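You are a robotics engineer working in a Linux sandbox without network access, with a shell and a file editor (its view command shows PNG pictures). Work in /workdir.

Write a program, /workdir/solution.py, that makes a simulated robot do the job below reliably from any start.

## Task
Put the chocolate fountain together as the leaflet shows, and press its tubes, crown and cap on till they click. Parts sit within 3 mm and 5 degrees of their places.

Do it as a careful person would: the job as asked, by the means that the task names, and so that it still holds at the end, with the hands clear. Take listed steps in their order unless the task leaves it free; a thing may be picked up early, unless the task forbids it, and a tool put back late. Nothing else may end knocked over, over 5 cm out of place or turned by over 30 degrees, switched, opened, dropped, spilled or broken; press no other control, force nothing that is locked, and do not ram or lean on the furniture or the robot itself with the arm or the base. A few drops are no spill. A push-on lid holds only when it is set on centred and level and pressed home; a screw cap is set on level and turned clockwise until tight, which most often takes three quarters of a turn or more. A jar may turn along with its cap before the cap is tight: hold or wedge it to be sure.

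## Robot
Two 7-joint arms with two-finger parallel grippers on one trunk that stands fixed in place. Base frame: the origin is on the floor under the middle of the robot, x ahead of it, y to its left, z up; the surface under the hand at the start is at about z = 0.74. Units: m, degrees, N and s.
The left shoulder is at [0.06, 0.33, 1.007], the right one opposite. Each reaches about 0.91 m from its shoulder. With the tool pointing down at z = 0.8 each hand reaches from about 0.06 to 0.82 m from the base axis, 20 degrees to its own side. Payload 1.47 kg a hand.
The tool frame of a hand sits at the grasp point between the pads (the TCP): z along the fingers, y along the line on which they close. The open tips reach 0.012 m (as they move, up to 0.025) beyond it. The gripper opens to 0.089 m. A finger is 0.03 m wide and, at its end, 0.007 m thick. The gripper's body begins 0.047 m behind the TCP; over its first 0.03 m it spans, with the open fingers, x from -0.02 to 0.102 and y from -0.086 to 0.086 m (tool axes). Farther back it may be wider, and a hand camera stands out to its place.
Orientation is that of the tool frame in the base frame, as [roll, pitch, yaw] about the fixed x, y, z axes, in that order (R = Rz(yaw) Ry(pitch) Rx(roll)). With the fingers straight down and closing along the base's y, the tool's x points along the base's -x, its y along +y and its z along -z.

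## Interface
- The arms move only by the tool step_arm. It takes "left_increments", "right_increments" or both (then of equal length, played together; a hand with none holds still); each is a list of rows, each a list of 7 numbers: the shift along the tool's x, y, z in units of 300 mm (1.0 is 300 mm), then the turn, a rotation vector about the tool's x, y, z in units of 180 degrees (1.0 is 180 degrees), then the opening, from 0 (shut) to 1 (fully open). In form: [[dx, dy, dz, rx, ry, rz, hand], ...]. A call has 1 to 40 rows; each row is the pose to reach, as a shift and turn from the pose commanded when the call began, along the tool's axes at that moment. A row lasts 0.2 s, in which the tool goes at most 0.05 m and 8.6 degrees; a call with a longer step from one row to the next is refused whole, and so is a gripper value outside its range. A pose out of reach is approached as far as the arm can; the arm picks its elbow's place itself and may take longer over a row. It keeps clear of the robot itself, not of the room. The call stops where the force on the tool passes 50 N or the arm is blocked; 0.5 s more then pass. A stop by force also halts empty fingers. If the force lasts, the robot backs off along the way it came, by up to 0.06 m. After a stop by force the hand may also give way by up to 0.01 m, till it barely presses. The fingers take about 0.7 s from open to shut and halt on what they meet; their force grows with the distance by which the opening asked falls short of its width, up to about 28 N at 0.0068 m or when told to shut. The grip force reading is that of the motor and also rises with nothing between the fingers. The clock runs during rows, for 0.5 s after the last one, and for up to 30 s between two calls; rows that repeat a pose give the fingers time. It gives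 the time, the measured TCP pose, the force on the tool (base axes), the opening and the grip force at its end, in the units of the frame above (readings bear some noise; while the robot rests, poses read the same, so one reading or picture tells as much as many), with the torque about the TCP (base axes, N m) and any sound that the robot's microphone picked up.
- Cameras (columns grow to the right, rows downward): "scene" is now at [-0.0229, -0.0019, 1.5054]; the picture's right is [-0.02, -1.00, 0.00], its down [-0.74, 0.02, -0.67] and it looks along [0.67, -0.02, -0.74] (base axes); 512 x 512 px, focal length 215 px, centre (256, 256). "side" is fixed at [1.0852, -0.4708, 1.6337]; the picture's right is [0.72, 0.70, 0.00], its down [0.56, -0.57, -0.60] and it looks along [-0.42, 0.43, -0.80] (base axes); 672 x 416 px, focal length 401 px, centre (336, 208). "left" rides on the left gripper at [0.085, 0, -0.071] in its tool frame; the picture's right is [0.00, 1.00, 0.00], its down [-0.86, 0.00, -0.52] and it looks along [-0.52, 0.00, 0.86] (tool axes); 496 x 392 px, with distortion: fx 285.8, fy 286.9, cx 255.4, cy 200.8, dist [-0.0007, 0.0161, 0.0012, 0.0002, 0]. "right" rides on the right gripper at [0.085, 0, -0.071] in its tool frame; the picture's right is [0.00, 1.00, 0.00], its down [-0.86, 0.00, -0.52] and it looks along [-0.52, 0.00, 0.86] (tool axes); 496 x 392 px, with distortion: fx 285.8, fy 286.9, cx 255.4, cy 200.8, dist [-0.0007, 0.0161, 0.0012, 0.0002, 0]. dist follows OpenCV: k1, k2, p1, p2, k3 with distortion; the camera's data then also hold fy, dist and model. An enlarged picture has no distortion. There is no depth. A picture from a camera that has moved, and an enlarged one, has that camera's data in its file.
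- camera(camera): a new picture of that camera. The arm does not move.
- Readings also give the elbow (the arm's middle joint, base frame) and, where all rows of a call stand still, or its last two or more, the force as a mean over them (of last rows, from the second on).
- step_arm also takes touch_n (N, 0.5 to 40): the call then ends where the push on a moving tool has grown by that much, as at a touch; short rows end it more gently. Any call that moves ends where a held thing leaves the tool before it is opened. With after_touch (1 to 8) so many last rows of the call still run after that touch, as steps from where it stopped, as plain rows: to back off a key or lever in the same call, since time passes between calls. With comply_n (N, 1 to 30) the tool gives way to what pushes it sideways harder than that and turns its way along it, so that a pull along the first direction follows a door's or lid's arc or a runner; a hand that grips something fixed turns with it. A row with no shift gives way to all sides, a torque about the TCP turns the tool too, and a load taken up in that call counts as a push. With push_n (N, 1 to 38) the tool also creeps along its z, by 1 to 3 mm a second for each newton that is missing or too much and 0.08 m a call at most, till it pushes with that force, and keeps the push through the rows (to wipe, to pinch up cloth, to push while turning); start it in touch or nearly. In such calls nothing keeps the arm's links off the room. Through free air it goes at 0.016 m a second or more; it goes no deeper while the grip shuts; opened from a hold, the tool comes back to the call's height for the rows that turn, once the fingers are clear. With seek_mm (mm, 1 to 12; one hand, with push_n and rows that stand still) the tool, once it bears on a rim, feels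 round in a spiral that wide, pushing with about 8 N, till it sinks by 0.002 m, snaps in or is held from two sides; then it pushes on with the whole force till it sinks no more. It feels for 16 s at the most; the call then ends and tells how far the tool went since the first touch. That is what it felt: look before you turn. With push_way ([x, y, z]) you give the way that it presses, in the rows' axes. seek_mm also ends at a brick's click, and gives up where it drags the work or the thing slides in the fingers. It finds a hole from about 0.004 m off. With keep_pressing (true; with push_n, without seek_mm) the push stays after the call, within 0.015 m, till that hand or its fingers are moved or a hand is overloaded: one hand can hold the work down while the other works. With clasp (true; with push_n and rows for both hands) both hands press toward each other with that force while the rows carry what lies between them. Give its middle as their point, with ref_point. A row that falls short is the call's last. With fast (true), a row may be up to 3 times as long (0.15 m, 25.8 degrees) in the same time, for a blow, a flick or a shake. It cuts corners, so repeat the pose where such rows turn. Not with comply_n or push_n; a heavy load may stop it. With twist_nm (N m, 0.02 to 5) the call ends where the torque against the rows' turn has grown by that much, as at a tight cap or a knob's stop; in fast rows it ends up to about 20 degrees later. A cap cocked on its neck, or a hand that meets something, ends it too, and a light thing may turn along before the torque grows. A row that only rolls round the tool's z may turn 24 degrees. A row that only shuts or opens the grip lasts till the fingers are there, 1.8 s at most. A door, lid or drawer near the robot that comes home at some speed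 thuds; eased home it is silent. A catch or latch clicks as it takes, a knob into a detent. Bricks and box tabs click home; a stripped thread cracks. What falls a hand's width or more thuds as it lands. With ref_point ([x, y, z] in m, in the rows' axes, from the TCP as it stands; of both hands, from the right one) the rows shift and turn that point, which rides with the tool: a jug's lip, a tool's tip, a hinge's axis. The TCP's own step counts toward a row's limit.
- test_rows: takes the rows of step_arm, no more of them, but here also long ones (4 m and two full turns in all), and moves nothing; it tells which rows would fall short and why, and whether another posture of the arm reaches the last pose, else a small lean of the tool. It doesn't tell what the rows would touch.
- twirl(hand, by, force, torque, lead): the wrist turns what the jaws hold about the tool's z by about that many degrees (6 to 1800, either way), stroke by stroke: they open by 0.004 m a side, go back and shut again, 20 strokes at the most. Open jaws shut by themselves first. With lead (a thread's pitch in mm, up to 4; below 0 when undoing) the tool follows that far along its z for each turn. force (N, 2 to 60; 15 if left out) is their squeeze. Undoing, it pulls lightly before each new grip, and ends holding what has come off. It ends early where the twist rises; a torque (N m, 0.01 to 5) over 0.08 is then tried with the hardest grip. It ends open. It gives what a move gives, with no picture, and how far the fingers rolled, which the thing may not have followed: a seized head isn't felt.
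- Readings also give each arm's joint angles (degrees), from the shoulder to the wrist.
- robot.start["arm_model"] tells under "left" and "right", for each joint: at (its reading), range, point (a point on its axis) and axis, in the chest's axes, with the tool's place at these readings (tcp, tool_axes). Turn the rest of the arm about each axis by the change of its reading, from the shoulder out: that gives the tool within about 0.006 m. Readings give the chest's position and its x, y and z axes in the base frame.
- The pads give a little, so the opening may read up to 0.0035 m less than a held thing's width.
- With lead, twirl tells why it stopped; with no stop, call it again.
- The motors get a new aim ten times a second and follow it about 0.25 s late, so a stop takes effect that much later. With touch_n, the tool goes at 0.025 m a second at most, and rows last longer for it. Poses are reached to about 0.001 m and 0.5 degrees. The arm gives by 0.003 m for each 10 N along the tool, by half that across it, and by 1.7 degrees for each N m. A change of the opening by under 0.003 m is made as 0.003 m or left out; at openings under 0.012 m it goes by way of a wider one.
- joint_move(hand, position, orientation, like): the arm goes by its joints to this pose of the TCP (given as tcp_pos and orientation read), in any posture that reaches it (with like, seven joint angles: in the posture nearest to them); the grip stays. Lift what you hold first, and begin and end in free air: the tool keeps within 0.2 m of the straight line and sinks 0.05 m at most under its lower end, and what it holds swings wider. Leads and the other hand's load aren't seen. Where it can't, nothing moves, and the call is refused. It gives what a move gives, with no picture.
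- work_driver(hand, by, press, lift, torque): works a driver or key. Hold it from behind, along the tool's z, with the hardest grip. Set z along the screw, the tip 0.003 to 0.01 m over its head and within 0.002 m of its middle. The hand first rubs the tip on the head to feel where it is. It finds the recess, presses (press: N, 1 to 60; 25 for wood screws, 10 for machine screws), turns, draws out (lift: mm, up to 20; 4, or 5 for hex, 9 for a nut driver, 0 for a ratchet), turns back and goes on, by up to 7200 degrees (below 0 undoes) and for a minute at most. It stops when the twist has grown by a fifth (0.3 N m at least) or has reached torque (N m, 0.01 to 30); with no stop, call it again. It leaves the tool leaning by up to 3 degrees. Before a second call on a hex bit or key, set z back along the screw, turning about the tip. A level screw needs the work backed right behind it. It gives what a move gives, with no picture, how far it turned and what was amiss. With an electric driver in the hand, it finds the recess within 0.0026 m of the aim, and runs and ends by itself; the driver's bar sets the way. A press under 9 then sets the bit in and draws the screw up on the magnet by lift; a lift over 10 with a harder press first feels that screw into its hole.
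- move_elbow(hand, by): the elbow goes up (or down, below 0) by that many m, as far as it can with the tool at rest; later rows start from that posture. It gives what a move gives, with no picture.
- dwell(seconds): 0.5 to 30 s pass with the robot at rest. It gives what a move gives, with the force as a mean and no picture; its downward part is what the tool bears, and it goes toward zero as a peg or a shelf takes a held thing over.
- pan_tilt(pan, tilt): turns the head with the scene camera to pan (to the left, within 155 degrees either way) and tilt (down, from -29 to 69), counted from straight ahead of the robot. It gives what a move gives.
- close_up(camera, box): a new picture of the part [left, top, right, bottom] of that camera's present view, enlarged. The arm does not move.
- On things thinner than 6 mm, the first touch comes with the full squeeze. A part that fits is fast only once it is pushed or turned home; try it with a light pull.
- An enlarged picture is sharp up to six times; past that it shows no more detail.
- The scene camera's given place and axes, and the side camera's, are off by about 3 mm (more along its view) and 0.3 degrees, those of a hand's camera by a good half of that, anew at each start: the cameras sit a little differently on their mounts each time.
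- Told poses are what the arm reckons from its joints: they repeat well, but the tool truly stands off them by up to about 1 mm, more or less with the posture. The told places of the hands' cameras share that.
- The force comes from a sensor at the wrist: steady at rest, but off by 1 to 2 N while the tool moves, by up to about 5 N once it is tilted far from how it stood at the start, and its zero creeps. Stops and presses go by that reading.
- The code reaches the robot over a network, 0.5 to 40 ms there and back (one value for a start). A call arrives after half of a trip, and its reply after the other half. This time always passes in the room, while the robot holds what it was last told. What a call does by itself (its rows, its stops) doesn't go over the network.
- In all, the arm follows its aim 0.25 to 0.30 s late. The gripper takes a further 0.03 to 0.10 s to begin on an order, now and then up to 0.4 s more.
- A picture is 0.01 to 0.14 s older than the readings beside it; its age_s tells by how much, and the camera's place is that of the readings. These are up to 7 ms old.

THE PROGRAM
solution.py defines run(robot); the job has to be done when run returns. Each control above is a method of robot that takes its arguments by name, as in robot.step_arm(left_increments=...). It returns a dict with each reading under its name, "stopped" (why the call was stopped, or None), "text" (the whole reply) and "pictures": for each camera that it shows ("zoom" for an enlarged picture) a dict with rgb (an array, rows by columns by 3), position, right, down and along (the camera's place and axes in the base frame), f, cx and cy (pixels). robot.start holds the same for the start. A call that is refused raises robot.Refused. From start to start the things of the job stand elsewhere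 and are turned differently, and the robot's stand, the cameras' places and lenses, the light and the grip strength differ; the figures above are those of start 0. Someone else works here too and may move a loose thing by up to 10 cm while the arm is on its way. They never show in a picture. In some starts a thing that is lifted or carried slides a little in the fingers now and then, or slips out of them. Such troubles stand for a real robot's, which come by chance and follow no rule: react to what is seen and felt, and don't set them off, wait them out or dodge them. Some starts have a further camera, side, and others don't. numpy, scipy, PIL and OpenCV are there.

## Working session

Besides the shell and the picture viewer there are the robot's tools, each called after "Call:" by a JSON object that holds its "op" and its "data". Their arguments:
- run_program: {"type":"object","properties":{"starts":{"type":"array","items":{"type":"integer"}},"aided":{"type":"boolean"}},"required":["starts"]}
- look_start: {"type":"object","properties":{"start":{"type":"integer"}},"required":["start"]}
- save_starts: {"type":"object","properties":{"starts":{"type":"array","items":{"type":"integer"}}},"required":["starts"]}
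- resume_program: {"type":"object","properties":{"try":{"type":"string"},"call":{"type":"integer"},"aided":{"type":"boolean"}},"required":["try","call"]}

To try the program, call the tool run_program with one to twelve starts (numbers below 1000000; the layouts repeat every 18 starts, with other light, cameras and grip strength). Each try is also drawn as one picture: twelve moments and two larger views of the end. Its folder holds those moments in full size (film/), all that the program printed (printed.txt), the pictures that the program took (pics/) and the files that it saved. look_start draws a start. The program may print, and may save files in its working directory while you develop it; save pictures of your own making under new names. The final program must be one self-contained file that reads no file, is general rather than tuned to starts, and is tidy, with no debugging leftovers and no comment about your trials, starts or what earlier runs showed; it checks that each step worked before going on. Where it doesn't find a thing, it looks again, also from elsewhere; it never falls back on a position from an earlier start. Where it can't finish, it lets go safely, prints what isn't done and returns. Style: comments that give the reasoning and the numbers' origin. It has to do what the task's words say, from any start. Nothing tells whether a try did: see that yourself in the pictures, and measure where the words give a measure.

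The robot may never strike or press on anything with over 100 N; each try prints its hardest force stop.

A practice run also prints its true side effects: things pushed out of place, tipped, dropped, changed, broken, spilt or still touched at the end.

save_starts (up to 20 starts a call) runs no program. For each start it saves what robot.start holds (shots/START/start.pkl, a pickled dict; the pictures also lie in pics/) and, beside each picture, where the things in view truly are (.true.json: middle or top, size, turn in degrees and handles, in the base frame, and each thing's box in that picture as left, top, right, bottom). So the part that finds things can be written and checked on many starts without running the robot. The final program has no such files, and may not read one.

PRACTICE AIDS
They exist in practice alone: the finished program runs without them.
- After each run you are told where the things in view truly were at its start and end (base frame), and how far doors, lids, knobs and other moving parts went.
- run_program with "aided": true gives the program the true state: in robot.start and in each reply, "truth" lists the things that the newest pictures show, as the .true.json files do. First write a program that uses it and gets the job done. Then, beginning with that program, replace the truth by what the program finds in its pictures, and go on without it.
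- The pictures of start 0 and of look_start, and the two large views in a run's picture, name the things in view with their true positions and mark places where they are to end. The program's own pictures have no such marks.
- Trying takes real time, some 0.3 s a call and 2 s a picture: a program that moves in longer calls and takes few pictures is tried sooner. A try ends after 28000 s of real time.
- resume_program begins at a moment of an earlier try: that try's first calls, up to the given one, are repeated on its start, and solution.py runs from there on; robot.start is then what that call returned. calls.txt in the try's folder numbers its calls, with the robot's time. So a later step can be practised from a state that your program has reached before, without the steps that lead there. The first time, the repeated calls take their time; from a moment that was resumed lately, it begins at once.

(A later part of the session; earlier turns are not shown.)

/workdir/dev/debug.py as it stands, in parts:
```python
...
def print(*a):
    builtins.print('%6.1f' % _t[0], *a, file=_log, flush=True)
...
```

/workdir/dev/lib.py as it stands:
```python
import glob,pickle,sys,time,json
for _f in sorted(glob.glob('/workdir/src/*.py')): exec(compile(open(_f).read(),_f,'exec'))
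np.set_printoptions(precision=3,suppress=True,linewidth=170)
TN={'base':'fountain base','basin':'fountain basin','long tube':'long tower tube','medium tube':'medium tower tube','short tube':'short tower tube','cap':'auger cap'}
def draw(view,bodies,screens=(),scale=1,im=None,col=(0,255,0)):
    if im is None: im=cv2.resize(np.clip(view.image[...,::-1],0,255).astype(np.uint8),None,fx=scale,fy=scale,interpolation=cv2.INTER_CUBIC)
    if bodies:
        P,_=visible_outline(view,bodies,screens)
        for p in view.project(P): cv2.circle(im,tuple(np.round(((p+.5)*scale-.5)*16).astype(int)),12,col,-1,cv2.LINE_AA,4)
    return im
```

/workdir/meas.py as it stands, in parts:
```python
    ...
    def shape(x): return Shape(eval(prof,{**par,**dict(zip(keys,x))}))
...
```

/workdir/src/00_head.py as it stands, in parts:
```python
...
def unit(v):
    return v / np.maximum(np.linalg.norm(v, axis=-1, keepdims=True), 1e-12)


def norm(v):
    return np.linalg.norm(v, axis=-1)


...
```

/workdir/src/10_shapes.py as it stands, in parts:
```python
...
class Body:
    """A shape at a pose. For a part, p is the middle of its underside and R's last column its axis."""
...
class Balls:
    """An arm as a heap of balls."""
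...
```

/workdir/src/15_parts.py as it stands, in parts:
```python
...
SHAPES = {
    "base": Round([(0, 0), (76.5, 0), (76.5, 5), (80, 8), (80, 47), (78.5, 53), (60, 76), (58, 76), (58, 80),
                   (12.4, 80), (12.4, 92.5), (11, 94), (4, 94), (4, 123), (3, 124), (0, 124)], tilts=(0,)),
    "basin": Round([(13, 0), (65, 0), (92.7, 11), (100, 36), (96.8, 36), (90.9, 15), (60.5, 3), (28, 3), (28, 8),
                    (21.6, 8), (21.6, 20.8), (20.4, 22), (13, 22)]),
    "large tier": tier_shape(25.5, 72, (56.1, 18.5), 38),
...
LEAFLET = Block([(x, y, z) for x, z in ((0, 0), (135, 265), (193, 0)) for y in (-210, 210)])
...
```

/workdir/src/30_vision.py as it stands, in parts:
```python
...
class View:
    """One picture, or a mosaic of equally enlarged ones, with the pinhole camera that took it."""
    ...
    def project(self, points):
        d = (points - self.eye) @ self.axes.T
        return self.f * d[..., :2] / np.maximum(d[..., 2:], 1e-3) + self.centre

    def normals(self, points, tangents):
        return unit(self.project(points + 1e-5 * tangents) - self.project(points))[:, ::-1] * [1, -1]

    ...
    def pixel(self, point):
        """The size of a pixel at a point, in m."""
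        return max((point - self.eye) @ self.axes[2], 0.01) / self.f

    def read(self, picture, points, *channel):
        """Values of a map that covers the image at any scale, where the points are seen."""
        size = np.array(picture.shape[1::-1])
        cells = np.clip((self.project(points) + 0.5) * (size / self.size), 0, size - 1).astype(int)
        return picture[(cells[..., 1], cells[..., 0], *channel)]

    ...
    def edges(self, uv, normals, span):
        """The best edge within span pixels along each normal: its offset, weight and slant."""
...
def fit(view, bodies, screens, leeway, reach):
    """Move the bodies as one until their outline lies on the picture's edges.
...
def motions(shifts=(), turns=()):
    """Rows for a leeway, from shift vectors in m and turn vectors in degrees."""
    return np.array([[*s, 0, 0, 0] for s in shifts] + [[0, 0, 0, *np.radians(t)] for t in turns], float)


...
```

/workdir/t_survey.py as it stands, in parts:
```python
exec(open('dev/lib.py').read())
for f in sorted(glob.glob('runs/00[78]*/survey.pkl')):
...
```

```bash
cd /workdir && cat > lg.py <<'EOF'
import sys,re,glob
f=sorted(glob.glob('runs/%s*/log.txt'%sys.argv[1]))[0] if '_' not in sys.argv[1] else 'runs/%s_start%s/log.txt'%tuple(sys.argv[1].split('_'))
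L=open(f).read().split('\n'); on=len(sys.argv)<3; out=[]; n=int(sys.argv[4]) if len(sys.argv)>4 else 200
for l in L:
    if not on and sys.argv[2] in l: on=True
    elif on and len(sys.argv)>3 and sys.argv[3] in l: break
    if on:
        l=re.sub(r'\s+',' ',l[7:]); l=re.sub(r'stopped in row \d+ \(\w+ hand\): the force on the tool changed by as much as was asked[^|]*','TOUCH',l)
        l=re.sub(r"step_ |[{}']|_n: ",'',l)
        if l.startswith('gap') and out: out[-1]=re.sub(r' p \[.*?\]','',out[-1])+' '+l
        else: out.append(l)
print('\n'.join(out[:n]))
EOF
python3 lg.py 011 'put long' 'pick medium tier'
```

```text
== put long tube lean 75
#80 joint l dq 1 p [725.5 242.8 1159.4] F [-0.8 0.0 -1.0] w 50.1 [-34 53 74 46 -12 84 -50] 
#81 joint l dq 0 p [433.5 56.2 1152.4] F [-2.2 2.8 -0.6] w 50.1 [-42 54 87 86 21 97 -92] 
 v19 see_load longtube share 0.81 n 231 shift [0.1 -0.5 -0.2] turn 0.2
 v20 see_fountain base share 0.84 n 313 shift [1.0 -0.1 -2.3] turn 0.0
#84 l [0.3 0.7 -0.1] p [432.4 57.1 1153.1] F [-2.2 2.8 -0.4] w 50.1 
#85 l [-208.9 -1.6 56.4] touch_n: 5 p [434.0 55.8 936.4] F [-2.3 2.5 -0.4] w 50.1 
 v21 see_load longtube share 0.72 n 218 shift [0.1 0.0 -0.0] turn 0.1
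 v22 see_fountain base share 0.33 n 28 shift [0.1 -0.6 -0.3] turn 0.0
#88 l [-5.7 0.7 1.9] touch_n: 5 F [-1.9 2.8 -1.4] w 50.1  gap [ 0.61 0.67 27.95]
#89 l [-5.6 -0.3 2.3] touch_n: 5 F [-2.2 2.6 -0.4] w 50.1  gap [-0.65 -0.6 21.9 ]
#90 l [-4.9 0.0 0.5] touch_n: 5 F [-2.2 2.6 -0.6] w 50.1  gap [ 0.35 0.4 18.1 ]
#91 l [-20.2 -0.2 6.1] touch_n: 5 F [-2.2 2.8 0.9] w 50.1 TOUCH gap [ 0.37 -0.23 1. ]
#92 l [-1.0 -0.0 0.3] F [-1.8 2.9 3.4] w 50.1  gap [-0.11 -0.34 0.93]
#93 l [-1.0 -0.0 0.3] F [-1.9 3.5 5.6] w 50.1  gap [-0.01 -0.34 0.93]
#94 l [-1.0 -0.0 0.3] F [-2.0 4.1 7.7] w 50.1  gap [ 0.09 -0.34 0.93]
#95 l [-1.0 -0.0 0.3] F [-2.4 4.7 10.0] w 50.1  gap [ 0.06 -0.48 0.85]
#96 l [-1.0 -0.0 0.3] F [-2.6 4.8 11.7] w 50.1  gap [ 0.06 -0.43 0.78]
#97 l [-1.0 -0.0 0.3] F [-2.6 5.6 14.0] w 50.1  gap [ 0.12 -0.49 0.78]
#98 l [-1.0 -0.0 0.3] F [-2.9 6.1 15.9] w 50.1  gap [ 0.04 -0.6 0.8 ]
#99 l [-1.0 -0.0 0.3] F [-2.9 6.6 18.0] w 50.1  gap [ 0.21 -0.77 0.6 ]
#100 l [-1.0 -0.0 0.3] F [-2.8 5.3 19.7] w 50.1  gap [ 0.23 -0.81 0.53]
#101 l [-1.0 0.0 0.3] F [-2.3 6.0 20.9] w 50.1  gap [-0.15 -1.34 0. ]
#102 l [-1.0 0.0 0.3] F [-3.0 5.9 21.9] w 50.1  gap [-0.19 -1.38 -0.07]
#103 l [-1.0 0.0 0.3] F [-3.1 9.1 22.4] w 50.1 heard: snap gap [ 0.07 -0.62 -1.62]
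#104 l [-1.0 0.0 0.3] F [-3.5 8.9 24.5] w 50.1  gap [ 0.06 -0.6 -1.62]
#105 l [-1.0 0.0 0.3] F [-2.1 8.6 26.4] w 50.1  gap [ 0.06 -0.6 -1.62]
#106 l [0.0 0.0 0.0] p [433.4 56.5 900.7] F [-1.9 2.9 0.6] w 62.4 
#107 l [-0.0 -0.0 -100.0] p [506.3 117.9 915.0] F [-2.3 2.7 0.7] w 62.4 
== pick large tier
#108 l [0.0 0.0 0.0] p [506.4 118.0 915.2] F [-2.0 3.0 0.6] w 71.1 
#109 joint l dq 1 p [448.7 -92.1 1284.0] F [-1.9 2.3 0.2] w 71.1 [-22 47 97 67 -0 78 -90] 
#110 joint l dq 2 p [438.5 -131.0 1049.9] F [-0.7 0.7 -0.1] w 71.1 [-14 48 90 89 -41 73 -83] 
#111 joint l dq 3 p [408.8 -149.3 919.0] F [-0.1 -0.3 0.2] w 71.1 [-7 48 84 111 -82 68 -75] 
#112 joint l dq 4 p [283.9 -188.8 851.9] F [-0.4 0.1 0.7] w 71.1 [1 50 78 132 -124 63 -66] 
 v23 see_part largetier share 0.89 n 158 shift [-1.6 -0.1 0.5] turn 0.4
#114 l [-0.2 -1.7 38.7] p [306.1 -209.9 828.8] F [-0.1 0.3 0.6] w 71.1 
#115 l [0.4 0.1 48.4] touch_n: 6 p [336.0 -234.3 798.9] F [-0.3 0.2 0.8] w 71.1 
#116 l [0.1 -0.4 11.6] touch_n: 6 p [341.9 -240.1 792.0] F [-0.5 0.2 0.9] w 71.1 
#117 l [0.0 0.0 0.0] p [342.4 -240.2 792.2] F [-0.4 0.4 0.7] w 58.5 
#118 l [-63.3 -0.3 -48.9] p [342.3 -240.7 872.4] F [-0.4 0.2 -0.3] w 58.5 
 v24 see_load largetier share 0.78 n 86 shift [0.5 -0.5 -0.2] turn 0.2
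== put large tier lean -52
#120 joint l dq 0 p [420.2 -123.5 964.0] F [0.2 -0.5 -1.2] w 58.5 [-0 44 81 96 -63 83 1] 
#121 joint l dq 4 p [255.3 -80.8 1170.5] F [-0.9 1.1 -1.6] w 58.5 [-6 32 84 74 1 107 74] 
#122 joint l dq 3 p [428.3 48.6 1129.6] F [-1.7 2.2 -1.0] w 58.5 [-27 36 67 75 17 109 74] 
 v25 see_load largetier share 0.79 n 86 shift [-0.3 0.0 -0.2] turn 0.1
 v26 see_fountain base share 0.74 n 496 shift [0.6 0.9 -1.4] turn 0.0
#125 l [1.1 -1.0 -1.3] p [430.2 51.6 1129.0] F [-2.0 2.3 -1.0] w 58.5 
#126 l [143.5 2.2 112.7] touch_n: 5 p [428.8 51.0 946.6] F [-1.8 2.6 -1.2] w 58.5 
 v27 see_load largetier share 0.75 n 86 shift [0.2 -0.1 0.3] turn 0.0
 v28 see_fountain base share 0.64 n 17 shift [-0.5 0.5 0.7] turn 0.0
#129 l [5.0 0.6 4.0] touch_n: 5 F [-1.8 2.1 -1.1] w 58.5  gap [ 0.68 -0.44 32.09]
#130 l [4.5 -0.6 4.1] touch_n: 5 F [-1.5 2.0 -1.0] w 58.5  gap [-0.59 0.13 25.66]
#131 l [4.0 0.1 2.5] touch_n: 5 F [-1.9 2.3 -1.1] w 58.5  gap [ 0.26 0. 21.75]
#132 l [19.5 0.1 15.2] touch_n: 5 F [-1.8 2.3 0.4] w 58.5 TOUCH gap [ 0.33 -0.44 2.05]
#133 l [0.0 0.0 0.0] p [429.1 50.0 910.4] F [-1.6 2.1 0.1] w 71.7 
#134 l [-0.0 0.0 -100.0] p [498.0 89.7 971.1] F [-1.6 2.2 0.1] w 71.7 
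== pick medium tube
#135 l [0.0 0.0 0.0] p [497.4 90.1 971.3] F [-1.8 2.1 -0.1] w 55.5 
#136 joint l dq 4 p [567.3 231.5 865.2] F [-0.7 1.0 0.1] w 55.5 [-36 52 64 86 -33 90 70] 
#137 joint l dq 4 p [670.8 351.6 870.6] F [-0.1 -0.2 0.1] w 55.5 [-51 58 77 95 -75 77 82] 
#138 joint l dq 3 p [614.5 162.0 843.7] F [0.3 -0.6 0.5] w 55.5 [-53 73 86 129 -126 74 94] 
 v29 see_part mediumtube share 0.78 n 261 shift [2.9 0.4 0.6] turn 0.4
#140 l [1.4 0.0 41.7] p [644.5 165.6 815.1] F [0.2 -1.1 0.9] w 55.5 
#141 l [0.3 0.1 48.1] touch_n: 6 p [678.5 169.7 780.6] F [0.0 -0.9 0.4] w 55.5 
#142 l [0.8 0.3 11.5] touch_n: 6 p [687.7 169.9 773.4] F [-0.1 -0.6 1.0] w 55.5 
#143 l [0.0 0.0 0.0] p [687.5 169.6 773.5] F [-0.1 -0.8 0.9] w 44.1 
#144 l [57.1 -0.5 -56.1] p [687.2 170.2 853.8] F [0.4 -0.8 -0.2] w 44.1 
 v30 see_load mediumtube share 0.71 n 202 shift [0.1 0.4 -0.6] turn 0.4
== put medium tube lean -45
#146 joint l dq 14 p [650.2 132.2 1159.7] F [-0.2 -0.2 -0.4] w 44.1 [-56 56 108 97 -63 61 108] 
#147 joint l dq 7 p [425.7 53.1 1146.2] F [-1.4 1.7 -1.0] w 44.1 [-54 60 113 101 -15 81 119] 
 v31 see_load mediumtube share 0.71 n 202 shift [-0.1 -0.6 -0.1] turn 0.0
 v32 see_fountain base share 0.68 n 530 shift [1.1 0.7 -1.1] turn 0.0
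#150 l [0.4 0.3 -0.7] p [427.0 52.9 1146.9] F [-1.3 1.7 -0.7] w 44.1 
#151 l [104.4 -2.1 102.8] touch_n: 5 p [426.8 54.3 1000.3] F [-1.5 1.6 -0.9] w 44.1 
 v33 see_load mediumtube share 0.71 n 202 shift [0.1 0.2 0.1] turn 0.1
 v34 see_fountain base share 0.51 n 256 shift [-0.1 0.1 0.6] turn 0.0
#154 l [3.1 -0.2 4.4] touch_n: 5 F [-1.5 1.6 -0.7] w 44.1  gap [ 0.05 -0.19 27.67]
#155 l [4.0 -0.0 4.0] touch_n: 5 F [-1.4 1.6 -0.4] w 44.1  gap [-0.04 0.19 21.8 ]
#156 l [3.6 -0.0 3.3] touch_n: 5 F [-1.4 1.6 -0.4] w 44.1  gap [ 0.39 -0.04 17.86]
#157 l [14.6 -0.3 14.9] touch_n: 5 F [-1.6 1.4 0.6] w 44.1 TOUCH gap [ 0.19 -0.14 1.56]
#158 l [0.7 -0.0 0.7] F [-1.7 1.6 2.6] w 44.1  gap [ 0.19 -0.14 1.56]
#159 l [0.7 -0.0 0.7] F [-1.9 1.8 4.6] w 44.1  gap [ 0.39 -0.14 1.46]
#160 l [0.7 -0.0 0.7] F [-2.5 2.0 6.4] w 44.1  gap [ 0.31 -0.19 1.46]
#161 l [0.7 -0.0 0.7] F [-3.0 2.3 8.5] w 44.1  gap [ 0.35 -0.39 1.37]
#162 l [0.7 -0.0 0.7] F [-3.5 2.7 10.4] w 44.1  gap [ 0.35 -0.49 1.37]
#163 l [0.7 -0.0 0.7] F [-3.2 1.5 12.1] w 44.1  gap [ 0.35 -0.24 1.28]
#164 l [0.7 -0.0 0.7] F [-3.9 3.0 14.0] w 44.1  gap [ 0.22 -0.6 1.3 ]
#165 l [0.7 -0.0 0.7] F [-4.1 2.8 14.2] w 44.1  gap [ 0.22 -0.6 1.3 ]
#166 l [0.7 -0.0 0.7] F [-4.8 3.9 17.6] w 44.1  gap [ 0.18 -0.85 1.21]
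#167 l [0.7 -0.0 0.7] F [-4.7 3.6 17.5] w 44.1  gap [ 0.18 -0.85 1.21]
#168 l [0.7 -0.0 0.7] F [-4.8 2.5 19.3] w 44.1  gap [ 0.2 -0.8 1.13]
#169 l [0.7 -0.0 0.7] F [-5.1 2.7 21.0] w 44.1  gap [ 0.27 -0.85 1.13]
#170 l [0.7 -0.0 0.7] F [-5.4 2.8 22.7] w 44.1  gap [ 0.48 -0.99 0.64]
#171 l [0.7 -0.0 0.7] F [-5.6 4.8 23.1] w 44.1  gap [ 0.02 -0.86 -0.17]
#172 l [0.0 0.0 0.0] p [426.5 53.6 967.0] F [-1.3 1.9 0.0] w 56.4 
#173 l [-0.0 -0.0 -100.0] p [461.2 115.4 1025.3] F [-1.2 1.7 0.0] w 56.4 
```

```bash
cd /workdir && python3 lg.py 011 'put medium tier' XXX 400 | grep -E '==|TOUCH|heard|seek|REF|see_fount|cap' | cut -c1-200; python3 lg.py 011 'put cap' Trace; python3 lg.py 011 'put auger' 'pick long' | tail -12; grep -i -m3 -n "snap" runs/011_start7/calls.txt
```

```text
== put medium tier lean -52
 v38 see_fountain base share 0.70 n 656 shift [0.5 1.1 0.5] turn 0.0
 v40 see_fountain base share 0.44 n 166 shift [0.7 0.8 1.7] turn 0.0
#198 l [19.2 -0.4 15.0] touch_n: 5 F [-1.6 1.8 1.1] w 52.5 TOUCH gap [0.07 0.32 2.72]
== pick short tube
== put short tube lean -90
 v44 see_fountain base share 0.63 n 558 shift [0.3 1.0 1.1] turn 0.0
 v46 see_fountain base share 0.77 n 86 shift [0.4 0.4 1.9] turn 0.0
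#221 l [20.0 -0.0 -0.5] touch_n: 5 F [-2.0 3.2 1.7] w 37.5 TOUCH gap [0.5 0.13 0.57]
== pick small tier
== put small tier lean -52
 v50 see_fountain base share 0.71 n 701 shift [-0.6 0.6 0.6] turn 0.0
 v52 see_fountain base share 0.54 n 220 shift [-0.2 -0.5 1.0] turn 0.0
#258 l [18.1 0.6 14.4] touch_n: 5 F [-1.6 1.8 1.0] w 46.5 TOUCH gap [0.78 0.3 1.62]
== pick crown
== put crown lean -15
 v56 see_fountain base share 0.50 n 626 shift [-1.0 0.8 1.4] turn 0.0
 v58 see_fountain base share 0.46 n 316 shift [0.7 -0.0 -0.1] turn 0.0
#283 r [5.7 -0.4 19.2] touch_n: 5 F [0.0 0.4 0.4] w 55.2 TOUCH gap [0.59 0.23 1.43]
== pick cap
 v59 see_part cap share 0.81 n 159 shift [-0.1 0.4 -1.4] turn 0.7
 v60 see_part cap share 0.80 n 159 shift [-0.1 0.4 -1.5] turn 29.2
 v61 see_part cap share 0.52 n 117 shift [-3.3 -0.5 -1.0] turn 30.8
 v62 see_part cap share 0.57 n 117 shift [-3.3 -0.5 -1.3] turn 0.8
 v63 see_part cap share 0.55 n 117 shift [-3.3 -0.5 -1.2] turn 29.2
 v64 see_part cap share 0.33 n 98 shift [-0.9 -0.8 -0.1] turn 1.8
 v65 see_part cap share 0.33 n 98 shift [-0.9 -0.8 -0.1] turn 28.2
 v66 see_part cap share 0.81 n 159 shift [-0.1 0.4 -1.4] turn 30.7
 v67 see_load cap share 0.86 n 152 shift [-0.2 -0.1 0.7] turn 0.3
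== put cap lean -82
#311 REFUSED joint_move it found no way there; nothing moved
== put cap lean -82
#310 joint r dq 1 p [626.1 7.3 971.3] F [1.4 0.5 -1.0] w 18.0 [-34 40 66 111 -74 12 -136] 
#311 REFUSED joint_move it found no way there; nothing moved
 v14 see_fountain base share 0.69 n 76 shift [0.5 0.2 -0.8] turn 0.0
#59 l [0.2 0.0 -0.6] p [414.1 40.4 962.8] F [0.5 -1.2 0.3] w 18.0 
#60 l [4.2 -0.0 2.9] touch_n: 5 p [413.1 39.6 957.3] F [0.2 -1.2 0.7] w 18.0 
 v15 see_load auger share 0.52 n 90 shift [1.6 1.5 -0.3] turn 1.1
 v16 see_fountain base share 0.81 n 161 shift [-0.0 0.0 0.5] turn 0.0
#63 l [4.4 0.0 2.8] touch_n: 5 F [0.6 -1.4 0.4] w 18.0  gap [ 0.32 0.16 43.4 ]
#64 l [4.3 -0.0 3.4] touch_n: 5 F [0.2 -1.5 0.6] w 18.0  gap [ 0.48 0.2 38.3 ]
#65 l [4.3 -0.0 3.2] touch_n: 5 F [0.2 -1.3 0.5] w 18.0  gap [-0.29 0.85 32.77]
#66 l [26.5 -0.7 23.9] touch_n: 5 F [2.8 -0.4 1.0] w 18.0 TOUCH gap [ 1.29 0.99 18.04]
#67 l [0.0 0.0 0.0] push_n: 10, seek_mm: 4 F [0.3 -0.9 1.5] w 18.0 the left tool went since the first touch: [0.0038, 0.0023, -0.0179] | stopped in row 4 (left hand): it sank and bears again, or is held from two sides; the commanded pose is now the measured one gap [ 0.87 0.98 -0.59]
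#68 l [0.0 0.0 0.0] p [417.2 41.6 908.1] F [0.3 -1.4 0.9] w 29.7 
#69 l [0.0 0.0 -100.0] p [366.0 -5.8 979.7] F [0.5 -0.8 0.5] w 29.7 
```

View /workdir/runs/011_start7/film.png

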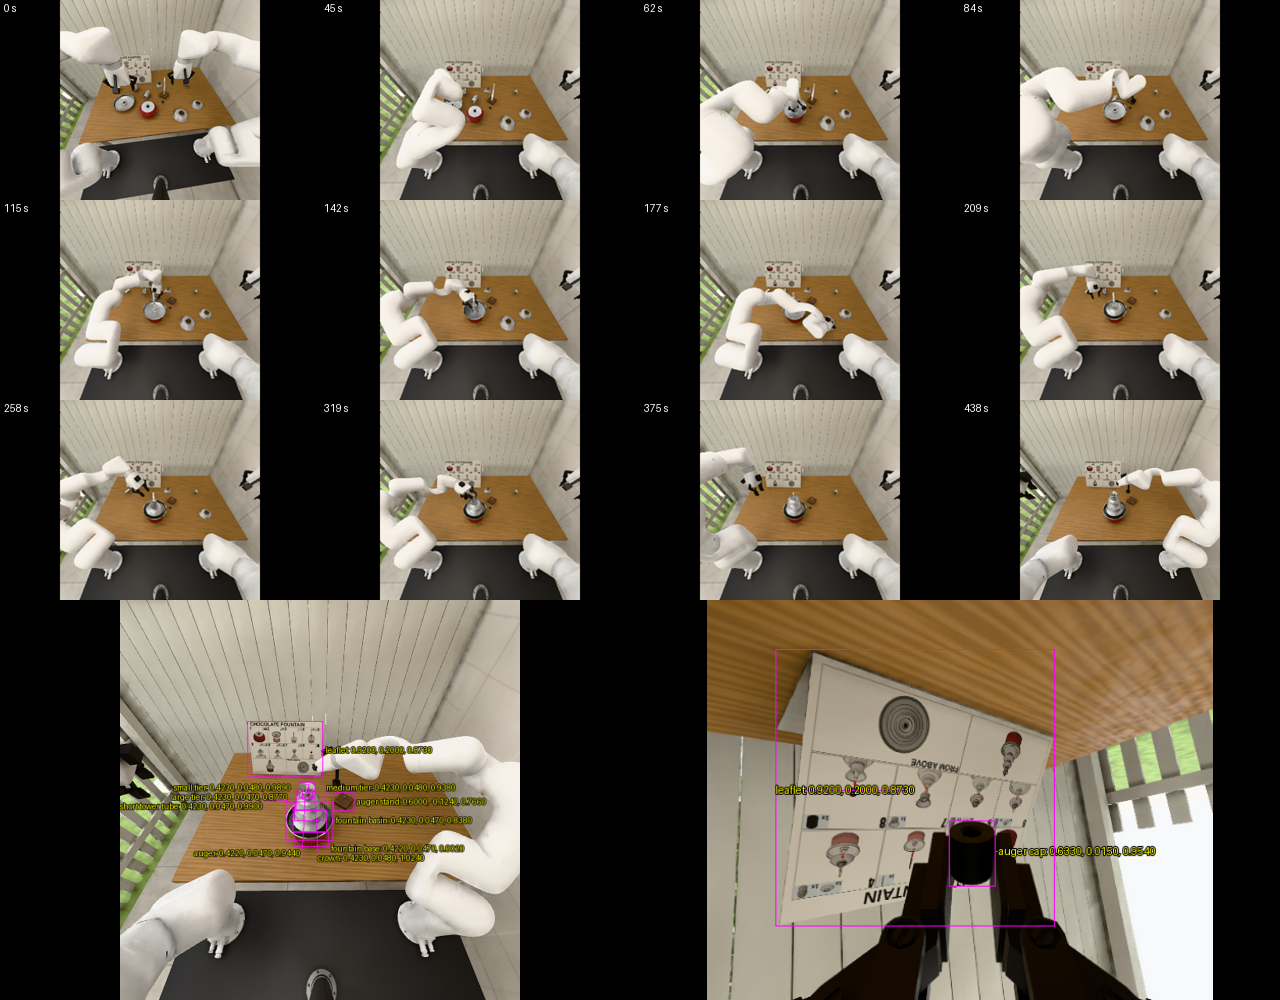

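```bash
cd /workdir && cat >> dev/lib.py <<'EOF'
def load(f):
    im,eye,axes,ff,c,bef,aft,scr=pickle.load(open(f,'rb')); v=View.__new__(View); v.image=im.astype(np.float32); v.eye,v.axes,v.f,v.centre=eye,axes,ff,c; v.size=np.array(im.shape[1::-1]); v.line_maps={}; v.unexplained=np.ones(im.shape[:2],np.uint8)
    mk=lambda L:[Balls(*x) if len(x)==2 else Body({k.replace(' ',''):s for k,s in SHAPES.items()}.get(x[0],LEAFLET),*x[1:]) for x in L]
    return v,mk(bef),mk(aft),mk(scr)
EOF
cat > t_aug.py <<'EOF'
exec(open('dev/lib.py').read())
for k in (11,12):
    v,bef,aft,scr=load('runs/011_start7/v%03d.pkl'%k); b=bef[0]
    if k==11: b=Body(b.shape,b.p,np.eye(3))
    (b2,),sh=fit(v,[b],scr,motions(np.diag([.004,.004,.0003]) if k==11 else np.eye(3)*.0005,np.eye(3)*.15),.004); print(b2.p*1000,(b2.p-b.p)*1000,sh); b=b2
    side=unit(np.cross(b.axis,b.p-v.eye)); out=[]
    for z in (3,10,20,28,31,38,44,50,56,62,68,74,80,86,92,98):
        r=.008 if z<33 else .0055; P=b.p+b.axis*z/1000+np.outer([r,-r],side); n=v.normals(P,b.axis*np.array([[1],[-1]])); o,w,_=v.edges(v.project(P),n,4)
        sg=np.sign(n[0]@(v.project(P[0])-v.project(P[1]))); out.append('%d:%.2f'%(z,1000*(r+sg*o.mean()*v.pixel(P[0]))) if w.min()>0 else '-')
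    print(*out)
    fr=np.cross(b.axis,side); fr*=np.sign(fr@(v.eye-b.p))
    for z in (0,33):
        P=(b.p+b.axis*z/1000+.0076*fr)[None]; d=v.project(P+.001*b.axis)-v.project(P); o,w,_=v.edges(v.project(P),unit(d),6); print(z,z+o/norm(d),w)
EOF
python3 t_aug.py
```

```text
[ 598.482 -124.258  764.17 ] [-0.686 -0.507  0.06 ] 0.5686274509803921
3:8.32 10:8.34 20:8.22 28:8.30 31:8.40 38:6.21 - - - - - - - 86:4.44 92:6.84 -
0 [-0.532] [1.]
33 [34.153] [1.]
[ 598.177 -123.969  844.623] [ 0.365 -0.354  0.151] 0.6666666666666666
3:8.15 10:8.12 20:8.20 28:8.14 31:8.16 38:4.82 - 50:6.11 56:5.21 62:5.19 - - 80:4.74 - 92:5.06 -
0 [-0.185] [1.]
33 [32.678] [1.]
```

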